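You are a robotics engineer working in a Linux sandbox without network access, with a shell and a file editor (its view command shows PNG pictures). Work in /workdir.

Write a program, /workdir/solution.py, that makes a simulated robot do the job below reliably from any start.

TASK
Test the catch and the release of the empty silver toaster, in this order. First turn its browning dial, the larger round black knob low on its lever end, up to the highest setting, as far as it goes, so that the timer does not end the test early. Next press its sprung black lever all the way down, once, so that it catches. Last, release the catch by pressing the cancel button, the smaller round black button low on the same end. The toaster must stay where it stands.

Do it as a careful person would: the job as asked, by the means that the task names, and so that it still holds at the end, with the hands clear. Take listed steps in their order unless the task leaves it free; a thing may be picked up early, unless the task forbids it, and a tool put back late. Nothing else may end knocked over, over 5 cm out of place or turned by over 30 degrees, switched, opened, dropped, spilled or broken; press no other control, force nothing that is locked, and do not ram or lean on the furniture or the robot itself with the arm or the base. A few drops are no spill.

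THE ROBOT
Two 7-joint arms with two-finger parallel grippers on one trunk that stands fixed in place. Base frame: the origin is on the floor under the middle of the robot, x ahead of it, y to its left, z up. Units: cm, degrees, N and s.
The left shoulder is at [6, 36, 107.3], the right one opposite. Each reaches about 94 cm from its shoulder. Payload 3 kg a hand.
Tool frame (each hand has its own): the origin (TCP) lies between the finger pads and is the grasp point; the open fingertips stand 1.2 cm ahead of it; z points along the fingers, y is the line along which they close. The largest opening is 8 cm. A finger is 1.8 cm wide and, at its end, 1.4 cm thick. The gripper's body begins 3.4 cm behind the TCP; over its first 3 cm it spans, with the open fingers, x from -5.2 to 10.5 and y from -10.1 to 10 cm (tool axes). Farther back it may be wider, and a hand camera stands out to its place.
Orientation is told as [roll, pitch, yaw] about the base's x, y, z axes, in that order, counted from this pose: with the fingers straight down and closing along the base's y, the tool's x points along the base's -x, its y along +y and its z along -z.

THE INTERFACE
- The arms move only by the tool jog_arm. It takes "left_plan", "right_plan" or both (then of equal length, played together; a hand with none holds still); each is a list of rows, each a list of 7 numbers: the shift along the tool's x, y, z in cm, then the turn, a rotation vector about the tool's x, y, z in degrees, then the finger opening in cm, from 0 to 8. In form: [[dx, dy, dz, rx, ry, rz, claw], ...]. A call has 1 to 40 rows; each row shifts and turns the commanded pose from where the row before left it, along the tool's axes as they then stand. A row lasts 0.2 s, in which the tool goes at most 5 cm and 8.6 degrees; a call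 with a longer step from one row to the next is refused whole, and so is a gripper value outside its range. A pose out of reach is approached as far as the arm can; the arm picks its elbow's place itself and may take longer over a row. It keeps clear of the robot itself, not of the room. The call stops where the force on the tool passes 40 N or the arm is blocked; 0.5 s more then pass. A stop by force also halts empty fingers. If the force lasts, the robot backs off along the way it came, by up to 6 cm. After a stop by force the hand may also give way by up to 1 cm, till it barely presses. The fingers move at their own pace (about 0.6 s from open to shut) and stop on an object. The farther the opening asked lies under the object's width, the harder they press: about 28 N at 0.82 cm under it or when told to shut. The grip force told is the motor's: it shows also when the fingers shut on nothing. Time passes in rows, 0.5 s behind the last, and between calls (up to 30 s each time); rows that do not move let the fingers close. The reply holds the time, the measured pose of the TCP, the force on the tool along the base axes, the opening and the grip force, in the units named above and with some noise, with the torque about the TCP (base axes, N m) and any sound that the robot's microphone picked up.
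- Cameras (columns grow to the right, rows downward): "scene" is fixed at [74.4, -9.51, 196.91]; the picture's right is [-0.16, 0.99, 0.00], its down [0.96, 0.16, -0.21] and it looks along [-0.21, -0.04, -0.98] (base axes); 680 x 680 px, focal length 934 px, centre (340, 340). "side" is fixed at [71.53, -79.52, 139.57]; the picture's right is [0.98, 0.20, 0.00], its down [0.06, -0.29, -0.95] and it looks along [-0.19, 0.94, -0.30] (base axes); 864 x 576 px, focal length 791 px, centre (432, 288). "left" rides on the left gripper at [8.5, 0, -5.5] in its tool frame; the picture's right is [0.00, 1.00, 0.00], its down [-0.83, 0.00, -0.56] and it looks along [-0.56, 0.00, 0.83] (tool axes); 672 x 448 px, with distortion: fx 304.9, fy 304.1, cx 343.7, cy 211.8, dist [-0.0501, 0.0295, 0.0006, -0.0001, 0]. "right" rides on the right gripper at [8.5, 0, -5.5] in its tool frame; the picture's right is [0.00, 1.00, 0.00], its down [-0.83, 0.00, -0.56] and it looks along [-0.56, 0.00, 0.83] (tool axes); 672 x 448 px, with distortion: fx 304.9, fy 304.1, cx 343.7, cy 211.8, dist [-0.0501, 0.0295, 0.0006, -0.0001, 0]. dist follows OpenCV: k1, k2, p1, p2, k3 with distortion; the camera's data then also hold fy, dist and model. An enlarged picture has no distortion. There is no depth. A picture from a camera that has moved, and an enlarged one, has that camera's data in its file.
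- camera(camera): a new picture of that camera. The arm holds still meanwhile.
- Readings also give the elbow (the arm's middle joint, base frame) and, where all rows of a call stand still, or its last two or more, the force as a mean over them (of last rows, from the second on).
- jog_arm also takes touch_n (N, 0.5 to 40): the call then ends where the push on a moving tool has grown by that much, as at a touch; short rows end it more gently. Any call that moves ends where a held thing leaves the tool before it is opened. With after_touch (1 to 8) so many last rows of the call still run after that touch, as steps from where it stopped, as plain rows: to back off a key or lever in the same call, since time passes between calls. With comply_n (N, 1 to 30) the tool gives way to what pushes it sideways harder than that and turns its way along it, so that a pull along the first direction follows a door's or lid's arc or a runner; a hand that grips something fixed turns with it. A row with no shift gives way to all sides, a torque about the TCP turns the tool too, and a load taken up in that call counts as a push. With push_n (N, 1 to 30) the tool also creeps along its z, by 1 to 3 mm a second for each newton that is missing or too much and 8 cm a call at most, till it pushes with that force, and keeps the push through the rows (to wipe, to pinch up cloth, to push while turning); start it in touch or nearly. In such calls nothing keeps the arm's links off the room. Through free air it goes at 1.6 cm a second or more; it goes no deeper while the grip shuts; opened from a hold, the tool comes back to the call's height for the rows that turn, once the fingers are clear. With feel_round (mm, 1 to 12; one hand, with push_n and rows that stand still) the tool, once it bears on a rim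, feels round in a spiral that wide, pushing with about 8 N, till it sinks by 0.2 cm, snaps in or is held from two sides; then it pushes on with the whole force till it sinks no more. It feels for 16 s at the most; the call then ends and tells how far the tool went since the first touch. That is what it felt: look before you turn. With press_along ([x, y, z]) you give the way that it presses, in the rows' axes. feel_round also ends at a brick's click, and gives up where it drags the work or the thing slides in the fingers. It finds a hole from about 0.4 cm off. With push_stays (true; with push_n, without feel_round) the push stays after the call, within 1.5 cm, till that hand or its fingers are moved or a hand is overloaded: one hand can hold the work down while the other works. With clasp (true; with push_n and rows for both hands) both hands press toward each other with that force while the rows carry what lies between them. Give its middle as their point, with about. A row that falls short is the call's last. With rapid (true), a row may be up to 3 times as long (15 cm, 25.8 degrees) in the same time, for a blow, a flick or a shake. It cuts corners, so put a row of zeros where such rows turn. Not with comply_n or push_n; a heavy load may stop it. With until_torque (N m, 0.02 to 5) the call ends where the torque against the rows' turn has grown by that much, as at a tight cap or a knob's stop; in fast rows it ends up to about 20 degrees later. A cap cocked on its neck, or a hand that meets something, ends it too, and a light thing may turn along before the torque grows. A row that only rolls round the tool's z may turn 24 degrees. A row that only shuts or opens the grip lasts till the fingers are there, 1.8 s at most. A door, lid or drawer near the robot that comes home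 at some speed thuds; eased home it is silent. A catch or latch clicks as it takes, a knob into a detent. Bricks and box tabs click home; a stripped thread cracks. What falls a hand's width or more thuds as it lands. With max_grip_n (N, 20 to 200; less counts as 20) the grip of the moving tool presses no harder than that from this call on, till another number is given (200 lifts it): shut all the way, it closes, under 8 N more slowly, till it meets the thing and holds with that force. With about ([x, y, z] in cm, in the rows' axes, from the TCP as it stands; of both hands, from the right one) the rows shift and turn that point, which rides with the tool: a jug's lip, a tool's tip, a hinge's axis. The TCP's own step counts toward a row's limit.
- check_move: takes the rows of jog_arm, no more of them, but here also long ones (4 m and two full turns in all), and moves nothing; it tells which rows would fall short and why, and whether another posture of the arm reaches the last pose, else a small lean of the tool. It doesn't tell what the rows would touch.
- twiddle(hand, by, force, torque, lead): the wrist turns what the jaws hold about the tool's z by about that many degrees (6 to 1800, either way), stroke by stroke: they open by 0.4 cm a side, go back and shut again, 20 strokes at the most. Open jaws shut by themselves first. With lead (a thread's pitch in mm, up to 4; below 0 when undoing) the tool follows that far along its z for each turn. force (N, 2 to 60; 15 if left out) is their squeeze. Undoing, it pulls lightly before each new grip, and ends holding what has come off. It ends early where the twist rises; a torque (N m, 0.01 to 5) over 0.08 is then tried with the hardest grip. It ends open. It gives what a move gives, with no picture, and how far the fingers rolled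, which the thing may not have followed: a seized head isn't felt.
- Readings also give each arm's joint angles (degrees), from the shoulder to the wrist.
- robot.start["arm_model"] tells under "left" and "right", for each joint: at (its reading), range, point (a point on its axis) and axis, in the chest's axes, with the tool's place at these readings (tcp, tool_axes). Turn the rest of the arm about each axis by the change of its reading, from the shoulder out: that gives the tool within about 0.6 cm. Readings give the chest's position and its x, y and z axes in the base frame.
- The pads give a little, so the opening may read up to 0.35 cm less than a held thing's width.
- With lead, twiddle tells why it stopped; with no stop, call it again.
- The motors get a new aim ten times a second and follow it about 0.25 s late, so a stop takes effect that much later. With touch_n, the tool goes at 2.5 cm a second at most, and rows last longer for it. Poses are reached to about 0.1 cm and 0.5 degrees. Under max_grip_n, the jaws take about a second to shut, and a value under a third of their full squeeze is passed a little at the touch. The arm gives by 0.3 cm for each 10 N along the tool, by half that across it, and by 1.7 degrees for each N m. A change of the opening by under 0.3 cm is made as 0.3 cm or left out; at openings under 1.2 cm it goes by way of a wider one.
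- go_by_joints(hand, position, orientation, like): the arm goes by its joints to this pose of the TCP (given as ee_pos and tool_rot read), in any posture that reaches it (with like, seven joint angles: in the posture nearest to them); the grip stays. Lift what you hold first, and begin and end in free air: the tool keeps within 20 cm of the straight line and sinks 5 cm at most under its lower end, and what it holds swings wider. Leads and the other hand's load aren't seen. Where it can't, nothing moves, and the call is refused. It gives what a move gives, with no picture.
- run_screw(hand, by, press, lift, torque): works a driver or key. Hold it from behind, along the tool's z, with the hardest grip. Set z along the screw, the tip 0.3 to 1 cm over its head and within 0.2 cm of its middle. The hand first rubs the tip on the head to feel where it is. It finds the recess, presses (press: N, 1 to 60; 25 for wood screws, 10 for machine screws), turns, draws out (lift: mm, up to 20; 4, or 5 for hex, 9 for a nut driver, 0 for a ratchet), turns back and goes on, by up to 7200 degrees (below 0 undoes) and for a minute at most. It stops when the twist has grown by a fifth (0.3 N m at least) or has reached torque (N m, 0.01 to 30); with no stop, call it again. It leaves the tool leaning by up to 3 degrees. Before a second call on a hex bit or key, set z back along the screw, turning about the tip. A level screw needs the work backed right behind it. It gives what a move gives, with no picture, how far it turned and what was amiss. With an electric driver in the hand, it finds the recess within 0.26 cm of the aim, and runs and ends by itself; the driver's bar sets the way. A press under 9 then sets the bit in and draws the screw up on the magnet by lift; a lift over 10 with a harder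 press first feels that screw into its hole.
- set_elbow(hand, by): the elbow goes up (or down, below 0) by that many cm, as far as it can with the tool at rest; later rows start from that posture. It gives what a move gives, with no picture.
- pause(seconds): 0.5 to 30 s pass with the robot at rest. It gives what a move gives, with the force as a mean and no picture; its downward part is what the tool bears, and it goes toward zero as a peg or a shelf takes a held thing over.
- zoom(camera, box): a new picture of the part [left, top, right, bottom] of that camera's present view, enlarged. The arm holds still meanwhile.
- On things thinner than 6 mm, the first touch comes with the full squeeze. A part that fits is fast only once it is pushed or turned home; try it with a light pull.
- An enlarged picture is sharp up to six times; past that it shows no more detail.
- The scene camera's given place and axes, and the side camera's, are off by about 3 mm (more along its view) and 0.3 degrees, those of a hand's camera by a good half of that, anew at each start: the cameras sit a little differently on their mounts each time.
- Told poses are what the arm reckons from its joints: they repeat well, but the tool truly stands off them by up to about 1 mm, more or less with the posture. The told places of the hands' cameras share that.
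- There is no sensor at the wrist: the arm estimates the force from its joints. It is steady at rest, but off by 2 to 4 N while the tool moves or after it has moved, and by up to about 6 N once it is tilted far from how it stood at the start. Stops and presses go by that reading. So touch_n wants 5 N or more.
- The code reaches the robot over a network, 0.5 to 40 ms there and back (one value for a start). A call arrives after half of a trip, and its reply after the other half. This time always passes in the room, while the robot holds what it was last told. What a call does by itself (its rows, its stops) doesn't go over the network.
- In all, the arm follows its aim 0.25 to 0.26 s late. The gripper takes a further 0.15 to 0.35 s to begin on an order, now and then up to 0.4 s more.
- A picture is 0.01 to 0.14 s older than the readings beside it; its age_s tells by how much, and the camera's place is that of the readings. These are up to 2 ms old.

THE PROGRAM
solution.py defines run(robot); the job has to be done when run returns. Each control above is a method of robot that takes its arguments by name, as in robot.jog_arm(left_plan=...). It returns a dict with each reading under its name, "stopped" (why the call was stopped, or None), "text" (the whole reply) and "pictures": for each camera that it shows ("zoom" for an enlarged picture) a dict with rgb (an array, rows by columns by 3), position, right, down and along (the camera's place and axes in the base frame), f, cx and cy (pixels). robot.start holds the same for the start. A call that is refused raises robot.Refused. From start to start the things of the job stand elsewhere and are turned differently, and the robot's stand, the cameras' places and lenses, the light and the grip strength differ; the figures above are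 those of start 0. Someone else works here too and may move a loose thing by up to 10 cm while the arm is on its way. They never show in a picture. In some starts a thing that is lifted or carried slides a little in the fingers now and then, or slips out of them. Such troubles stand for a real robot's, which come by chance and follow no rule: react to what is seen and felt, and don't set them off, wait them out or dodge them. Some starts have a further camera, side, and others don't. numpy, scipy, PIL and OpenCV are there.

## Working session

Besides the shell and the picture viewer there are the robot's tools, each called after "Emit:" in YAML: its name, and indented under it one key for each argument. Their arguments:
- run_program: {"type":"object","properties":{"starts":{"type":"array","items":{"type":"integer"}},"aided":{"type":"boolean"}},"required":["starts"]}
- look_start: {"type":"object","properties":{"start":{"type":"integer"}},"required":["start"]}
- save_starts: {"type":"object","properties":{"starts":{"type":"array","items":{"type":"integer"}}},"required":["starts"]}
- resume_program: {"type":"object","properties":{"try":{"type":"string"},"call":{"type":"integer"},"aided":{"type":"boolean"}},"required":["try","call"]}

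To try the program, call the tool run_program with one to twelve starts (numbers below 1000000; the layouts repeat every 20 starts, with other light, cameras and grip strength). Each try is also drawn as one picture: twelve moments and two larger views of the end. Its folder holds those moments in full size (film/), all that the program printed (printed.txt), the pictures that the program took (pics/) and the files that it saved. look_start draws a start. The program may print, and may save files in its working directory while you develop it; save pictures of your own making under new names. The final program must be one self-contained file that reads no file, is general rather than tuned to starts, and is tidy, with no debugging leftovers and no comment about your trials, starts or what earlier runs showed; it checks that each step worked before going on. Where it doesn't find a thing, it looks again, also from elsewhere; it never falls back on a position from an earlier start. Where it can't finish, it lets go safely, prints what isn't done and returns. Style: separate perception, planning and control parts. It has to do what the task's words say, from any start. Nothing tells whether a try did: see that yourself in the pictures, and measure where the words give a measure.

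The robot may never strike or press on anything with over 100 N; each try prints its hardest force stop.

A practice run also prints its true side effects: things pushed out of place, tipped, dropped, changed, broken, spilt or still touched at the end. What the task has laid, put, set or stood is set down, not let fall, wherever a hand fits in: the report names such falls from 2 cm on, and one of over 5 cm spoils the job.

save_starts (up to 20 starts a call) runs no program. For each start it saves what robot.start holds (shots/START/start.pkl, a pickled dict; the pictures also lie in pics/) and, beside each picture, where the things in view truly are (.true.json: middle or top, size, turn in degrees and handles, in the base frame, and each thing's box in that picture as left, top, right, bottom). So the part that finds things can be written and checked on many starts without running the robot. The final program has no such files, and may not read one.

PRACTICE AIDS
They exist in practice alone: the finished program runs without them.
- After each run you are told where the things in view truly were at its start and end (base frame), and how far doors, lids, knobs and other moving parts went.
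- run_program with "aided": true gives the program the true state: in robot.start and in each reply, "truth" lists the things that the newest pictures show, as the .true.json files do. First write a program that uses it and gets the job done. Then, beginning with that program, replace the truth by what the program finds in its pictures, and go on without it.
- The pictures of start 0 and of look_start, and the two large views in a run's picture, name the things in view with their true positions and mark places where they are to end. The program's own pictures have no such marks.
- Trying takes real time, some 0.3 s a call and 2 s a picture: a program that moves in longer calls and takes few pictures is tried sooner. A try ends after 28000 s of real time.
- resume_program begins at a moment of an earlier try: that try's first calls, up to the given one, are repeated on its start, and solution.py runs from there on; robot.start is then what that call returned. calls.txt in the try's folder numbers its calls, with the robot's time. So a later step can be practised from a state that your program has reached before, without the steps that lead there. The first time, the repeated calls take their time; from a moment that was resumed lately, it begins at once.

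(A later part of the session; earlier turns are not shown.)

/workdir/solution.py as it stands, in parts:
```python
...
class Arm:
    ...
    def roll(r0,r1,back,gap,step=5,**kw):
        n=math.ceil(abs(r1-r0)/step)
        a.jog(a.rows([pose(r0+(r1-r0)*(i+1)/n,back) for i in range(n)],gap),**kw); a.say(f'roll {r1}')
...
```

```bash
cd /workdir; cat > main.py <<'E'
"""Test a toaster's catch and release: dial up to its stop, lever down, cancel.

One hand does the job and watches it with its own camera. Units are cm, degrees and N.
The toaster's frame has its origin on the lever end, midway between the dial and the
cancel button; x points into the toaster, y to the left as seen from that end, z up.
"""
import itertools
import math
from typing import NamedTuple

import cv2
import numpy as np
from scipy.ndimage import map_coordinates, uniform_filter1d
from scipy.spatial.transform import Rotation

X, Y, Z = np.eye(3)


class Trouble(Exception):
    """Something did not go as planned; the step may be tried again."""


class GiveUp(Exception):
    """Trying again would not be the job as it was asked."""


def turn(axis, degrees):
    return Rotation.from_rotvec(math.radians(degrees) * axis).as_matrix()


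def turn_between(axes, other):
    """The rotation vector (radians, in the first axes) that leads to the other axes."""
    return Rotation.from_matrix(axes.T @ other).as_rotvec()


class Pose(NamedTuple):
    position: np.ndarray
    axes: np.ndarray

    def towards(self, other, share):
        swing = Rotation.from_rotvec(share * turn_between(self.axes, other.axes))
        return Pose(self.position + share * (other.position - self.position),
                    self.axes @ swing.as_matrix())

    def apart(self, other):
        """Distance and angle to the other pose."""
        return (np.linalg.norm(other.position - self.position),
                math.degrees(np.linalg.norm(turn_between(self.axes, other.axes))))


# ------------------------------------------------------------------ the toaster's shape

DIAL, DIAL_RADIUS, DIAL_HEIGHT = -3.0 * Y, 1.15, 1.08
DIAL_HIGHEST = 250.0  # the pointer at the last numeral, clockwise from straight up
BUTTON, BUTTON_RADIUS, BUTTON_HEIGHT = 3.0 * Y, 0.65, 0.41
BUTTON_TRAVEL = 0.2
LEVER_LOW, LEVER_HIGH = np.array([-2.46, -1.68, 11.43]), np.array([-0.21, 1.68, 12.48])
LEVER_ROUNDING = 0.37
LEVER_TRAVEL = 7.6


def box_corners(low, high):
    return np.array(list(itertools.product(*zip(low, high))), float)


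def knob_points(foot, radius, height, chamfer):
    angle = np.linspace(0, 2 * np.pi, 40, endpoint=False)
    circle = np.outer(np.cos(angle), Y) + np.outer(np.sin(angle), Z)
    profile = (0, radius), (height - chamfer, radius), (height, radius - chamfer)
    return np.vstack([foot - h * X + r * circle for h, r in profile])


def rounded_box_points(low, high, radius):
    octant = np.array(list(itertools.product(range(4), repeat=3))[1:], float)
    octant /= np.linalg.norm(octant, axis=1, keepdims=True)
    corners = box_corners(low + radius, high - radius)
    signs = box_corners(-np.ones(3), np.ones(3))
    return np.vstack([c + radius * s * octant for c, s in zip(corners, signs)])


# The black parts of the lever end, each as the points of a convex body.
BLACK_PARTS = {
    "dial": knob_points(DIAL, DIAL_RADIUS, DIAL_HEIGHT, 0.14),
    "button": knob_points(BUTTON, BUTTON_RADIUS, BUTTON_HEIGHT, 0.06),
    "slot": box_corners((-0.12, -0.36, 3.43), (0.1, 0.36, 12.2)),
    "lever": rounded_box_points(LEVER_LOW, LEVER_HIGH, LEVER_ROUNDING),
    "plinth": box_corners((0, -6, -3.3), (0.1, 6, -2.25)),
}


class Toaster(NamedTuple):
    """The toaster's frame in the base frame, and how far its lever is down."""
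    x: float
    y: float
    z: float
    yaw: float
    travel: float

    @property
    def origin(self):
        return np.array(self[:3])

    @property
    def axes(self):
        return turn(Z, self.yaw)

    def place(self, points):
        return self.origin + points @ self.axes.T

    def place_part(self, name, points):
        return self.place(points - self.travel * Z if name == "lever" else points)

    def place_pose(self, position, axes):
        return Pose(self.place(position), self.axes @ axes)


# --------------------------------------------------------------------------- perception

FITTED_PARTS = ("dial", "button", "slot", "lever")
EDGE_NOISE = 0.15  # generous, as neighbouring edge points err alike

# How far a fit may stray from its guess (x, y, z, yaw, travel), and the camera from its
# told mount (shift, then rotation vector in radians, both in the camera's axes).
FREE = (5.0, 5.0, 5.0, 20.0, 1.0)
ON_COUNTER = (2.0, 2.0, 0.05, 3.0, 1.0)
ACROSS_VIEW = (0.01, 0.5, 0.5, 0.01, 0.01)
MOUNT_FREE = (0.25,) * 3 + (0.003,) * 3
MOUNT_FIXED = (1e-6,) * 6


class Picture:
    """A grey picture without distortion, and the camera that took it."""

    def __init__(self, data):
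        self.focal = np.array([data["f"], data.get("fy", data["f"])])
        self.centre = np.array([data["cx"], data["cy"]]) - 0.5
        self.position = np.asarray(data["position"], float)
        self.axes = np.column_stack([data["right"], data["down"], data["along"]])
        grey = data["rgb"].astype(np.float32).mean(axis=2)
        if "dist" in data:
            matrix = np.diag([*self.focal, 1.0])
            matrix[:2, 2] = self.centre
            grey = cv2.undistort(grey, matrix, np.asarray(data["dist"], float))
        self.grey = cv2.GaussianBlur(grey, (0, 0), 0.8)

    def camera(self, mount):
        return Pose(self.position + self.axes @ mount[:3],
                    self.axes @ Rotation.from_rotvec(mount[3:]).as_matrix())

    def project(self, points, mount):
        position, axes = self.camera(mount)
        seen = (points - position) @ axes
        return self.centre + self.focal * seen[..., :2] / np.maximum(seen[..., 2:], 1.0)

    def pixels_per_cm(self, point):
        return self.focal[0] / max((point - self.position) @ self.axes[:, 2], 1.0)

    def sample(self, pixels):
        """The brightness at these pixels; NaN outside the picture."""
        return map_coordinates(self.grey, [pixels[..., 1], pixels[..., 0]], order=1, cval=np.nan)


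class Edges(NamedTuple):
    """Points on a part's outline, and where one picture shows them."""
    picture: Picture
    part: str
    points: np.ndarray
    normals: np.ndarray
    pixels: np.ndarray
    expected: int

    def misfit(self, toaster, mount):
        """How far the model's outline lies outside the seen one, in cm."""
        model = self.picture.project(toaster.place_part(self.part, self.points), mount)
        across = ((model - self.pixels) * self.normals).sum(axis=1)
        return across / self.picture.pixels_per_cm(toaster.origin)

    def share_matched(self, toaster, mount):
        allowed = max(0.08, 1.0 / self.picture.pixels_per_cm(toaster.origin))
        return (np.abs(self.misfit(toaster, mount)) < allowed).sum() / max(self.expected, 15)


class Sighting(NamedTuple):
    toaster: Toaster
    edges: list


def outline_points(points, pixels, count=60):
    """Evenly spread points on a convex body's outline, and its outward normals in the picture."""
    start = cv2.convexHull(pixels.astype(np.float32), returnPoints=False)[:, 0]
    end = np.roll(start, -1)
    sides = pixels[end] - pixels[start]
    lengths = np.linalg.norm(sides, axis=1)
    run_up = np.cumsum(lengths)
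    spread = (np.arange(count) + 0.5) / count * run_up[-1]
    side = np.searchsorted(run_up, spread)
    left = ((run_up[side] - spread) / lengths[side])[:, None]
    normals = np.column_stack([sides[side, 1], -sides[side, 0]]) / lengths[side, None]
    return left * points[start[side]] + (1 - left) * points[end[side]], normals


def find_edges(picture, toaster, mount, parts, reach):
    """Seek the step from black to silver within reach (cm) of each part's outline."""
    scale = picture.pixels_per_cm(toaster.origin)
    shown = {name: picture.project(toaster.place_part(name, points), mount)
             for name, points in BLACK_PARTS.items()}
    hulls = {name: cv2.convexHull(pixels.astype(np.float32)) for name, pixels in shown.items()}
    offsets = np.arange(-reach * scale - 1.5, reach * scale + 1.5, 0.5)
    found = []
    for part in parts:
        points, normals = outline_points(BLACK_PARTS[part], shown[part])
        pixels = picture.project(toaster.place_part(part, points), mount)
        others = [hull for name, hull in hulls.items() if name != part]
        on_silver = np.array([all(cv2.pointPolygonTest(hull, pixel, True) < -0.15 * scale
                                  for hull in others) for pixel in map(tuple, pixels.tolist())])
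        profiles = picture.sample(pixels[:, None] + normals[:, None] * offsets[:, None])
        rise = np.nan_to_num(np.gradient(profiles, axis=1))
        peak = rise[:, 1:-1].argmax(axis=1) + 1
        before, at, after = (rise[np.arange(len(peak)), peak + k] for k in (-1, 0, 1))
        between = np.clip(0.5 * (after - before) / np.maximum(2 * at - before - after, 1e-6), -1, 1)
        pixels = pixels + normals * (offsets[peak] + 0.5 * between)[:, None]
        keep = on_silver & (at > 0.025 * picture.sample(pixels))
        found.append(Edges(picture, part, points[keep], normals[keep], pixels[keep], on_silver.sum()))
    return found


def solve(edges, guess, mount, slack, mount_slack=MOUNT_FIXED, outlier=0.04):
    """The toaster and camera mount that fit the edges best (robust Gauss-Newton)."""
    prior, slack = np.r_[guess, mount], np.r_[slack, mount_slack]

    def misfit(state):
        return np.concatenate([e.misfit(Toaster(*state[:5]), state[5:]) for e in edges])

    state = prior.copy()
    for _ in range(5):
        error = misfit(state)
        slope = np.column_stack([(misfit(state + step) - error) / 1e-3
                                 for step in np.diag(1e-3 * slack)])
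        weighted = slope.T / (1 + (error / outlier) ** 2) / EDGE_NOISE ** 2
        state -= slack * np.linalg.solve(weighted @ slope + np.eye(len(state)),
                                         weighted @ error + (state - prior) / slack)
    return Toaster(*state[:5]), state[5:]


def fit(picture, guess, mount, slack, parts=FITTED_PARTS):
    """Fit the parts' outlines to a picture. None unless each of them is plainly there."""
    toaster = guess
    for reach in (0.6, 0.4, 0.25, 0.15):
        edges = find_edges(picture, toaster, mount, parts, reach)
        toaster, _ = solve(edges, toaster, mount, slack, outlier=reach / 4)
    if min(e.share_matched(toaster, mount) for e in edges) < 0.55:
        return None
    return Sighting(toaster, edges)


def with_lever_as_seen(picture, toaster, mount):
    """The toaster with its lever at the height where the picture is darkest."""
    inside = box_corners(LEVER_LOW + LEVER_ROUNDING, LEVER_HIGH - LEVER_ROUNDING)
    travels = np.linspace(0, LEVER_TRAVEL, 39)
    points = toaster.place(inside - travels[:, None, None] * Z)
    brightness = np.nan_to_num(picture.sample(picture.project(points, mount)), nan=255)
    return toaster._replace(travel=travels[brightness.mean(axis=1).argmin()])


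def dark_spots(picture, count=40):
    """Pixels that could be the cancel button: dark, and brighter all round."""
    logs = np.log(picture.grey + 5)
    strength = np.zeros_like(logs)
    for distance in (15, 21, 29, 40, 55):
        radius = picture.focal[0] * BUTTON_RADIUS / distance
        smooth = cv2.GaussianBlur(logs, (0, 0), 0.35 * radius)
        shifts = [(round(1.7 * radius * math.cos(a)), round(1.7 * radius * math.sin(a)))
                  for a in np.arange(12) * math.pi / 6]
        around = np.min([np.roll(smooth, shift, (0, 1)) for shift in shifts], axis=0)
        strength = np.maximum(strength, around - smooth)
    peaks = (strength > 0.1) & (strength == cv2.dilate(strength, np.ones((9, 9))))
    rows, columns = np.nonzero(peaks)
    best = np.argsort(-strength[rows, columns])[:count]
    return np.column_stack([columns[best], rows[best]])


def contrast_pairs():
    """Pairs of a black and a silver point near it on the lever end, wherever the lever is."""
    pairs = []
    for way in (Y, -Y, Z):
        pairs.append((DIAL - 0.5 * X + 0.7 * way, DIAL - 0.5 * X + 1.7 * way))
        pairs.append((DIAL - 0.5 * X, DIAL - 0.5 * X + 2.6 * way))
        pairs.append((BUTTON - 0.2 * X, BUTTON + 1.3 * way))
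    pairs += [(z * Z, z * Z + side * Y) for z in (6.5, 8.0, 9.5) for side in (-0.9, 0.9)]
    pairs += [(y * Y - 2.7 * Z, y * Y - 1.8 * Z) for y in (0.0, 1.5)]
    pairs += [(3.8 * Z, z * Z) for z in (2.6, 1.5)]
    return np.array(pairs)


def rough_guesses(picture, mount, count=4):
    """Try each dark spot as the cancel button, at every distance and turn; the likeliest first."""
    position, axes = picture.camera(mount)
    pairs, distances = contrast_pairs(), np.geomspace(12, 75, 75)
    guesses = []
    for spot in dark_spots(picture):
        ray = axes @ np.append((spot - picture.centre) / picture.focal, 1)
        for yaw in np.arange(-45, 46, 7.5):
            turned = turn(Z, yaw)
            origins = position + np.outer(distances, ray) - turned @ (BUTTON - 0.2 * X)
            points = origins[:, None, None] + pairs @ turned.T
            logs = np.log(picture.sample(picture.project(points, mount)) + 5)
            scores = np.nan_to_num(np.tanh((logs[..., 1] - logs[..., 0]) / 0.6)).mean(axis=1)
            guesses.append((scores.max(), Toaster(*origins[scores.argmax()], yaw, 0.0)))
    return [toaster for _, toaster in sorted(guesses, reverse=True)[:count]]


def track(picture, guess, mount, slack):
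    """Fit the toaster near where it is believed to be, with its lever anywhere."""
    return fit(picture, with_lever_as_seen(picture, guess, mount), mount, slack)


def search(picture, mount):
    """Find the toaster's lever end anywhere in a picture, or return None."""
    sightings = (track(picture, guess, mount, FREE) for guess in rough_guesses(picture, mount))
    return next(filter(None, sightings), None)


def read_dial(picture, toaster, mount):
    """The angle of the dial's white pointer, clockwise from straight up; None if it isn't seen."""
    angles = np.radians(np.arange(360))
    ways = np.outer(np.cos(angles), Z) - np.outer(np.sin(angles), Y)
    points = DIAL - DIAL_HEIGHT * X + np.linspace(0.5, 0.9, 5)[:, None, None] * ways
    ring = picture.sample(picture.project(toaster.place(points), mount)).mean(axis=0)
    ring = uniform_filter1d(np.nan_to_num(ring), 9, mode="wrap")
    peak, black = ring.argmax(), np.median(ring)
    if ring[peak] < 1.3 * black + 3:
        return None
    near = peak + np.arange(-25, 26)
    weights = np.maximum(ring[near % 360] - (ring[peak] + black) / 2, 0)
    return (np.average(near, weights=weights) + 45) % 360 - 45


# ----------------------------------------------------------------------------- planning

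FINGERS_DOWN = np.diag([-1.0, 1.0, -1.0])
SIDES = {"left": 1.0, "right": -1.0}
FINGERTIP_UPPER = np.array([-0.9, 0.0, 1.2])  # a fingertip's two edges, in the tool frame
FINGERTIP_LOWER = np.array([0.9, 0.0, 1.2])
WIDE_OPEN = 8.0

# Views of the lever end (tilt, roll, yaw, distance). Together they tell the camera's
# mounting error from the toaster's place.
FRONT_VIEW = (50, 0, 0, 20)
OTHER_VIEWS = ((50, 0, 25, 19), (48, 18, 0, 19), (50, 0, -25, 19), (48, -20, 0, 19))

# The dial is too low for a level hand. At this tilt the camera clears the counter and the
# hand's back clears the toaster, as long as the hand rolls no further than this either way.
DIAL_TILT, DIAL_ROLL = 47.0, 20.0
DIAL_FACE_GAP = 0.22
DIAL_OVERRUN = 10.0  # the last stroke goes this far past the stop; the light grip slips there
DIAL_OPEN, DIAL_GRIPS = 3.6, (2.0, 1.7, 1.4)

LEVER_TILT = 33.0
LEVER_CONTACT = -1.55 * X + LEVER_HIGH[2] * Z

# The button is pressed with the right-hand finger of the open hand, leant so that the rest
# of the hand clears the counter and the path of the lever as it springs up.
BUTTON_LEAN = (43.0, 17.0, -8.0)
BUTTON_FINGER = FINGERTIP_UPPER - (WIDE_OPEN / 2 + 0.35) * Y

STANDOFF = 3.5


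def hand_axes(tilt, roll=0.0, yaw=0.0):
    """Fingers along x, tilted down, then rolled about x and turned about z; camera beneath."""
    return turn(Z, yaw) @ turn(X, roll) @ turn(Y, tilt - 90) @ FINGERS_DOWN


def rest_pose(side):
    return Pose(np.array([45.0, 34.0 * SIDES[side], 134.0]), FINGERS_DOWN)


def survey_poses(side):
    """Places high over the counter's near edge from which to look for the toaster."""
    sign = SIDES[side]
    stands = (54, 5, 121, 55, 0), (46, 5, 125, 62, 0), (52, 24, 122, 55, 0), (52, -6, 122, 55, -20)
    return [Pose(np.array([x, sign * y, z], float), hand_axes(tilt, 0, sign * yaw))
            for x, y, z, tilt, yaw in stands]


def best_side(toaster):
    """The right hand, unless the toaster stands well to the left."""
    return "left" if toaster.y > 8.0 else "right"


def view_pose(toaster, camera, tilt, roll, yaw, distance):
    """The hand's pose in which its camera (a pose in the tool frame) faces the lever end."""
    axes = hand_axes(tilt, roll, yaw)
    eye = 5.0 * Z - distance * axes @ camera.axes[:, 2]
    return toaster.place_pose(eye - axes @ camera.position, axes)


def dial_pose(toaster, roll, back=0.0):
    """The fingertips' leading corners on either side of the dial."""
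    axes = hand_axes(DIAL_TILT, roll)
    return toaster.place_pose(DIAL - (DIAL_FACE_GAP + back) * X - axes @ FINGERTIP_UPPER, axes)


def dial_arc(toaster, start, end):
    rolls = np.linspace(start, end, math.ceil(abs(end - start) / 4) + 1)[1:]
    return [dial_pose(toaster, roll) for roll in rolls]


def dial_stroke(angle):
    """How far to turn from this pointer angle, and whether that reaches past the stop."""
    wanted = max(DIAL_HIGHEST - angle, 0.0) + DIAL_OVERRUN
    return min(wanted, 2 * DIAL_ROLL), wanted <= 2 * DIAL_ROLL + DIAL_OVERRUN / 2


def lever_pose(toaster, down, back=0.0):
    """The shut fingertips on top of the lever, with the lever this far down."""
    axes = hand_axes(LEVER_TILT)
    return toaster.place_pose(LEVER_CONTACT - down * Z - back * X - axes @ FINGERTIP_LOWER, axes)


def button_pose(toaster, depth):
    """One fingertip on the cancel button, with the button this far in."""
    axes = hand_axes(*BUTTON_LEAN)
    return toaster.place_pose(BUTTON + (depth - BUTTON_HEIGHT) * X - axes @ BUTTON_FINGER, axes)


def backed_off(toaster, pose, clear=7.0):
    """The pose drawn straight back until the hand is clear of the lever end."""
    inward = toaster.axes @ X
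    depth = (pose.position - toaster.origin) @ inward
    return Pose(pose.position - max(depth + clear, 0.0) * inward, pose.axes)


# ------------------------------------------------------------------------------ control

FAST, CAREFUL, SLOW, CREEP = 2.5, 0.5, 0.12, 0.05  # cm a row
ROW_TURN, MAX_ROWS = 6.0, 40
TOUCH = 8.0
ELBOW_OVER_SHOULDER = 9.0  # a low elbow keeps the tilted wrist away from its limits


class Hand:
    """One arm with its gripper and camera. Rows add up, so it keeps track of the pose commanded."""

    def __init__(self, robot, side):
        self.robot, self.side, self.reply = robot, side, robot.start
        self.aim, self.opening = self.pose, min(self.read("finger_gap"), WIDE_OPEN)
        self.start_picture = Picture(robot.start["pictures"][side])
        position, axes = self.pose
        self.camera = Pose((self.start_picture.position - position) @ axes,
                           axes.T @ self.start_picture.axes)

    def read(self, name):
        return self.reply[f"{self.side}_{name}"]

    @property
    def pose(self):
        turned = Rotation.from_euler("xyz", self.read("tool_rot"), degrees=True).as_matrix()
        return Pose(np.array(self.read("ee_pos"), float), turned @ FINGERS_DOWN)

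    @property
    def force(self):
        return np.array(self.read("contact_force"), float)

    def heard(self, sound):
        return any(line.startswith("heard") and sound in line
                   for line in self.reply["text"].splitlines())

    def _jog(self, rows, **limits):
        self.reply = self.robot.jog_arm(**{f"{self.side}_plan": rows}, **limits)

    def follow(self, path, step, **limits):
        """Go through these poses. Returns False if a touch or a force stopped the hand."""
        rows = []
        for goal in path:
            distance, angle = self.aim.apart(goal)
            for left in range(max(math.ceil(distance / step), math.ceil(angle / ROW_TURN), 1), 0, -1):
                here, self.aim = self.aim, self.aim.towards(goal, 1 / left)
                shift = (self.aim.position - here.position) @ here.axes
                swing = np.degrees(turn_between(here.axes, self.aim.axes))
                rows.append([*shift.tolist(), *swing.tolist(), self.opening])
        for first in range(0, len(rows), MAX_ROWS):
            self._jog(rows[first:first + MAX_ROWS], **limits)
            if self.reply["stopped"]:
                self.aim = self.pose
                return False
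        return True

    def move(self, *path, step=FAST, **limits):
        """Go through free air, and make sure of arriving."""
        for _ in range(3):
            if not self.follow(path, step, **limits):
                raise Trouble(f"the {self.side} hand was stopped: {self.reply['stopped']}")
            distance, angle = self.pose.apart(path[-1])
            if distance < 0.3 and angle < 1.5:
                self.aim = self.aim.towards(self.pose, 0.4)  # wears off any lasting offset
                return
            self.aim, path = self.pose, path[-1:]
        raise Trouble(f"the {self.side} hand does not reach {path[-1].position.round(1)}")

    def set_opening(self, opening):
        """Move the fingers alone. Returns the gap that they come to."""
        if opening != self.opening:
            self.opening = opening
            self._jog([[0.0] * 6 + [opening]] * 2)
        return self.read("finger_gap")

    def lower_elbow(self):
        excess = self.read("elbow")[2] - self.reply["chest position"][2] - ELBOW_OVER_SHOULDER
        if excess > 7.0:
            self.reply = self.robot.set_elbow(hand=self.side, by=-excess)
            self.aim = self.pose

    def look(self):
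        return Picture(self.robot.camera(camera=self.side)["pictures"][self.side])

    def look_closely(self, points):
        """An enlarged picture of these points (base frame)."""
        lens, (position, axes) = self.start_picture, self.pose
        seen = ((points - position) @ axes - self.camera.position) @ self.camera.axes
        pixels = lens.centre + lens.focal * seen[:, :2] / np.maximum(seen[:, 2:], 1.0)
        size = np.array(lens.grey.shape[::-1])
        low = np.clip(pixels.min(axis=0), 0, size - 60)
        high = np.clip(pixels.max(axis=0), low + 60, size)
        reply = self.robot.zoom(camera=self.side, box=[int(v) for v in (*low, *high)])
        return Picture(reply["pictures"]["zoom"])


# ------------------------------------------------------------------------------ the job

LEVER_END = box_corners((-2.5, -5.0, -2.8), (0.0, 5.0, 13.5))
TRIES = 4


class ToasterTest:
    """The steps of the job. Each looks first, acts, and looks again to see that it worked."""

    def __init__(self, robot):
        self.robot = robot
        self.hands = {side: Hand(robot, side) for side in SIDES}
        self.hand = self.hands["right"]
        self.mount = np.zeros(6)
        self.toaster = None
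        self.lost = True
        self.dial_angle = None
        self.dial_at_stop = self.lever_pressed = self.cancel_pressed = False

    def attempt(self, step):
        """Carry out a step; after trouble, draw back, find the toaster anew and try again."""
        for tries_left in reversed(range(TRIES)):
            try:
                if self.lost:
                    self.find_toaster()
                return step()
            except Trouble as trouble:
                if not tries_left:
                    raise
                print(f"Trying again: {trouble}.")
                self.draw_back()
                self.lost = True

    def draw_back(self):
        """Let go, and take the hand straight back from the toaster."""
        if self.hand.opening < DIAL_OPEN:
            self.hand.set_opening(DIAL_OPEN)
        if self.toaster is not None:
            self.hand.follow([backed_off(self.toaster, self.hand.aim)], 2 * CAREFUL)

    def retire(self):
        self.draw_back()
        self.hand.follow([survey_poses(self.hand.side)[0]], FAST)

    # Looking

    def survey(self, side):
        """With this hand, and the other out of the way, look over the counter for the toaster."""
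        if self.hand.side != side:
            self.retire()
            self.mount = np.zeros(6)
        self.hand = self.hands[side]
        for other in set(SIDES) - {side}:
            self.hands[other].move(rest_pose(other))
        self.hand.opening = WIDE_OPEN
        for pose in survey_poses(side):
            self.hand.move(pose)
            sighting = search(self.hand.look(), self.mount)
            if sighting:
                self.toaster = sighting.toaster
                return
        raise Trouble("the toaster is not to be seen")

    def picture_from(self, view):
        self.hand.opening = WIDE_OPEN
        self.hand.move(view_pose(self.toaster, self.hand.camera, *view))
        if view == FRONT_VIEW:
            self.hand.lower_elbow()
        return self.hand.look_closely(self.toaster.place(LEVER_END))

    def find_toaster(self):
        """Find the toaster, then measure its place and the camera's mount from several sides."""
        self.survey(self.hand.side)
        if best_side(self.toaster) != self.hand.side:
            self.survey(best_side(self.toaster))
        edges = []
        for view in (FRONT_VIEW, *OTHER_VIEWS):
            picture = self.picture_from(view)
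            sighting = track(picture, self.toaster, self.mount, FREE) or search(picture, self.mount)
            if not sighting:
                raise Trouble("the toaster is not where it was")
            self.toaster = sighting.toaster
            edges += sighting.edges
        toaster, mount = solve(edges, self.toaster, np.zeros(6), FREE, MOUNT_FREE, outlier=0.5)
        toaster, mount = solve(edges, toaster, mount, FREE, MOUNT_FREE)
        if min(e.share_matched(toaster, mount) for e in edges) < 0.3:
            raise Trouble("the views of the toaster do not agree")
        self.toaster, self.mount, self.lost = toaster, mount, False
        print(f"Toaster at {toaster.origin.round(2)}, turned by {toaster.yaw:.1f} degrees.")

    def inspect(self):
        """From the front, note where the toaster, its lever and its dial are now."""
        picture = self.picture_from(FRONT_VIEW)
        sighting = track(picture, self.toaster, self.mount, ON_COUNTER)
        if not sighting:
            raise Trouble("the toaster is not where it was")
        self.toaster = sighting.toaster
        self.dial_angle = read_dial(picture, self.toaster, self.mount)

    def sight_knob(self, part, centre):
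        """From close by, make sure that the dial or the button is where the hand expects it."""
        picture = self.hand.look_closely(self.toaster.place(centre + box_corners((-1, -2.5, -2.5), (0, 2.5, 2.5))))
        sighting = fit(picture, self.toaster, self.mount, ACROSS_VIEW, [part])
        if not sighting or np.linalg.norm(sighting.toaster.origin - self.toaster.origin) > 0.4:
            raise Trouble(f"the {part} is not where it was")
        return picture, sighting.toaster

    def pointer_angle(self):
        angle = read_dial(*self.sight_knob("dial", DIAL), self.mount)
        if angle is None:
            raise Trouble("the dial's pointer is not to be seen")
        return angle

    # The dial

    def turn_dial(self):
        hand, toaster = self.hand, self.toaster
        hand.opening = DIAL_OPEN
        hand.move(dial_pose(toaster, -DIAL_ROLL, 2 * STANDOFF))
        hand.move(dial_pose(toaster, -DIAL_ROLL, STANDOFF), step=CAREFUL, touch_n=TOUCH)
        angle = self.pointer_angle()
        hand.move(dial_pose(toaster, -DIAL_ROLL, 1.4), step=CAREFUL, touch_n=TOUCH)
        hand.move(dial_pose(toaster, -DIAL_ROLL), step=SLOW, touch_n=TOUCH)
        for grip in DIAL_GRIPS:
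            while True:
                stroke, past_stop = dial_stroke(angle)
                self.stroke_dial(stroke, grip)
                before, angle = angle, self.pointer_angle()
                print(f"Dial turned from {before:.0f} to {angle:.0f} degrees.")
                if past_stop and angle > DIAL_HIGHEST - 4:
                    return self.draw_back()
                if angle - before < stroke / 3:
                    break
        raise GiveUp(f"the dial turns no further than {angle:.0f} degrees")

    def stroke_dial(self, stroke, grip):
        """Grip the dial, roll the hand about its axis, let go and roll back."""
        hand, start, end = self.hand, -DIAL_ROLL, stroke - DIAL_ROLL
        if abs(hand.set_opening(grip) - 2 * DIAL_RADIUS) > 0.3 or hand.read("finger_force") < 3:
            raise Trouble("the fingers did not get hold of the dial")
        if not hand.follow(dial_arc(self.toaster, start, end), CAREFUL, until_torque=1.0):
            raise Trouble("the hand met something while turning the dial")
        if hand.set_opening(DIAL_OPEN) < DIAL_OPEN - 0.6:
            raise Trouble("the fingers did not let go of the dial")
        hand.move(*dial_arc(self.toaster, end, start), step=CAREFUL, until_torque=1.0)

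    def set_dial(self):
        self.turn_dial()
        self.inspect()
        if self.dial_angle is None or self.dial_angle < DIAL_HIGHEST - 8:
            raise Trouble("the dial is not seen at its highest setting")

    # The lever

    def press_lever(self):
        """Push the lever to the end of its slot, and lift the fingers off the way they came."""
        hand, toaster = self.hand, self.toaster
        above = lever_pose(toaster, -1.2)
        hand.opening = 0.0
        hand.move(lever_pose(toaster, -1.2, STANDOFF + 1))
        hand.move(above, step=CAREFUL, touch_n=TOUCH)
        if not hand.follow([lever_pose(toaster, LEVER_TRAVEL - 1.0)], CAREFUL, touch_n=2 * TOUCH):
            raise Trouble("the lever does not go down freely")
        free = hand.force[2]
        for beyond in (0.35, 0.55, 0.75):
            hand.follow([lever_pose(toaster, LEVER_TRAVEL + beyond)], SLOW, touch_n=2 * TOUCH)
            if hand.force[2] - free > 5.0:
                self.lever_pressed = True
                break
        hand.follow([lever_pose(toaster, LEVER_TRAVEL - 1.0)], CAREFUL)
        hand.move(above, lever_pose(toaster, -1.2, STANDOFF + 1), step=2 * CAREFUL)

    def catch_lever(self):
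        if not self.lever_pressed and self.toaster.travel < LEVER_TRAVEL - 0.5:
            self.press_lever()
        self.inspect()
        print(f"Lever {self.toaster.travel:.1f} cm down.")
        if self.toaster.travel < LEVER_TRAVEL - 0.5:
            if self.lever_pressed:
                raise GiveUp("the lever went all the way down but the catch does not hold it")
            raise Trouble("the lever did not go all the way down")

    # The cancel button

    def press_cancel(self):
        """Push the button until the lever is heard to spring up or the button is felt at its end."""
        hand, toaster = self.hand, self.toaster
        inward = toaster.axes @ X
        hand.opening = WIDE_OPEN
        hand.move(button_pose(toaster, -2 * STANDOFF))
        hand.move(button_pose(toaster, -STANDOFF), step=CAREFUL, touch_n=TOUCH)
        self.sight_knob("button", BUTTON)
        hand.move(button_pose(toaster, -0.6), step=CAREFUL, touch_n=TOUCH)
        free = hand.force @ inward
        self.cancel_pressed = True
        for beyond in (0.0, 0.12, 0.24, 0.36):
            went = hand.follow([button_pose(toaster, BUTTON_TRAVEL + beyond)], CREEP, touch_n=TOUCH)
            if not went or hand.heard("pop") or free - hand.force @ inward > TOUCH:
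                break
        self.draw_back()

    def release_lever(self):
        if self.toaster.travel > 0.5:
            self.press_cancel()
        elif not self.cancel_pressed:
            raise GiveUp("the lever came up before the cancel button was pressed")
        self.inspect()
        print(f"Lever {abs(self.toaster.travel):.1f} cm down.")
        if self.toaster.travel > 0.5:
            raise Trouble("the lever did not come up")


def run(robot):
    test = ToasterTest(robot)
    to_do = [("turn the dial to its highest setting", test.set_dial),
             ("press the lever down until it catches", test.catch_lever),
             ("release the catch with the cancel button", test.release_lever)]
    try:
        while to_do:
            test.attempt(to_do[0][1])
            to_do.pop(0)
        print("Done: the lever caught, and the cancel button released it.")
    except (Trouble, GiveUp, robot.Refused) as reason:
        print(f"Not done: {'; '.join(name for name, _ in to_do)}. Reason: {reason}.")
    try:
        test.retire()
    except robot.Refused as reason:
        print(f"The hand could not be drawn back: {reason}.")
E
cat > off1.py <<'E'
import pickle,time,numpy as np
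import main as M
np.set_printoptions(precision=2,suppress=True,linewidth=170)
o=pickle.load(open('runs/006_start0/views.pkl','rb'))
m=np.zeros(6); E=[]
for k in ['survey_full','survey','v0_full','v0','v1','v2','v3','down','end','v1_full','v2_full','down_full']:
    t=time.time(); p=M.Picture(o[k][0]); g=M.rough_guesses(p,m); t1=time.time(); s=M.search(p,m)
    print(k,np.array(g[0]),s and (np.array(s.toaster),np.array([e.share_matched(s.toaster,m) for e in s.edges]),round(M.read_dial(p,s.toaster,m) or -1,1)),round(t1-t,2),round(time.time()-t1,2))
    if k in('v0','v1','v2','v3'): E+=s.edges; T=s.toaster
T,m=M.solve(E,T,m,M.FREE,M.MOUNT_FREE,outlier=.5); T,m=M.solve(E,T,m,M.FREE,M.MOUNT_FREE)
print(np.array(T),m[:3],np.degrees(m[3:]),np.array([e.share_matched(T,m) for e in E]))
for k in ['v4','dial0','dial1','dial2','dial3']:
    p=M.Picture(o[k][0]); s=M.fit(p,T,m,M.ACROSS_VIEW,['dial']); print(k,s and (np.array(s.toaster),s.edges[0].share_matched(s.toaster,m),M.read_dial(p,s.toaster,m)))
p=M.Picture(o['btn'][0]); s=M.fit(p,T._replace(travel=7.5),m,M.ACROSS_VIEW,['button']); print(s and (np.array(s.toaster),s.edges[0].share_matched(s.toaster,m)))
for k in ['v0','down','end']:
    p=M.Picture(o[k][0]); s=M.track(p,T,m,M.ON_COUNTER); print(k,s and (np.array(s.toaster),M.read_dial(p,s.toaster,m)))
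E
python3 off1.py
```

```text
survey_full [76.81 -4.87 94.75  0.    0.  ] (array([77.43, -4.95, 94.22, -0.02, -0.12]), array([0.93, 1.  , 1.  , 1.  ]), np.float64(109.0)) 0.19 0.2
survey [76.07 -4.96 95.39  0.    0.  ] (array([77.13, -4.93, 94.44, -0.19, -0.02]), array([0.97, 1.  , 1.  , 1.  ]), np.float64(107.3)) 0.1 0.13
v0_full [77.7  -4.84 94.36  7.5   0.  ] (array([77.22, -4.92, 94.42, -0.08, -0.05]), array([0.95, 1.  , 1.  , 0.89]), np.float64(105.8)) 0.16 0.2
v0 [77.71 -4.82 94.38  7.5   0.  ] (array([77.15, -4.91, 94.47,  0.04, -0.05]), array([0.97, 1.  , 1.  , 0.96]), np.float64(106.1)) 0.13 0.16
v1 [77.55 -4.53 94.31  7.5   0.  ] (array([77.01, -4.72, 94.48,  0.08, -0.04]), array([1. , 1. , 0.9, 0.8]), np.float64(108.4)) 0.16 0.2
v2 [77.1  -4.9  94.57  0.    0.  ] (array([77.12, -5.01, 94.53, -0.29, -0.02]), array([0.93, 1.  , 0.96, 0.89]), np.float64(105.3)) 0.14 0.17
v3 [77.37 -4.82 94.6   7.5   0.  ] (array([77.14, -4.79, 94.57,  0.3 , -0.04]), array([0.95, 1.  , 1.  , 0.85]), np.float64(106.3)) 0.16 0.2
down [77.81 -4.8  94.19  0.    0.  ] (array([77.12, -4.96, 94.52,  0.3 ,  7.54]), array([0.97, 1.  , 1.  , 0.96]), np.float64(241.3)) 0.12 0.15
end [77.38 -4.93 94.6   7.5   0.  ] (array([77.12, -4.97, 94.51,  0.17, -0.05]), array([0.97, 1.  , 1.  , 0.69]), np.float64(241.5)) 0.12 0.15
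v1_full [77.51 -4.45 94.35  7.5   0.  ] (array([77.01, -4.68, 94.49,  0.23, -0.04]), array([1.  , 1.  , 0.96, 0.67]), np.float64(108.1)) 0.16 0.19
v2_full [77.1  -4.9  94.55  0.    0.  ] (array([77.15, -5.01, 94.52, -0.36, -0.04]), array([0.92, 1.  , 0.94, 0.81]), np.float64(104.1)) 0.16 0.19
down_full [78.19 -4.81 94.17  7.5   0.  ] (array([77.13, -4.96, 94.51,  0.26,  7.54]), array([0.95, 1.  , 1.  , 0.93]), np.float64(241.9)) 0.16 0.19
[76.77 -5.03 94.77  0.3  -0.03] [-0.27  0.15 -0.4 ] [-0.04  0.34 -0.07] [0.97 1.   1.   0.96 1.   1.   0.9  0.8  0.93 1.   0.96 0.91 0.95 1.   1.   0.85]
v4 (array([76.77, -5.02, 94.8 ,  0.3 , -0.03]), np.float64(0.9166666666666666), np.float64(97.29747692705979))
dial0 (array([76.77, -5.12, 94.84,  0.3 , -0.03]), np.float64(1.0), np.float64(139.6643611606777))
dial1 (array([76.77, -5.16, 94.8 ,  0.3 , -0.03]), np.float64(1.0), np.float64(184.5138740177964))
dial2 (array([76.77, -5.16, 94.83,  0.3 , -0.03]), np.float64(1.0), np.float64(226.28865938000297))
dial3 (array([76.77, -5.17, 94.78,  0.3 , -0.03]), np.float64(1.0), np.float64(253.51383003948513))
(array([76.77, -5.16, 94.78,  0.3 ,  7.5 ]), np.float64(1.0))
v0 (array([76.83, -5.05, 94.74,  0.37, -0.05]), np.float64(106.24378347290926))
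down (array([76.77, -5.12, 94.78,  0.64,  7.54]), np.float64(241.2426883754788))
end (array([76.77, -5.13, 94.76,  0.53, -0.06]), np.float64(241.45760755660444))
```

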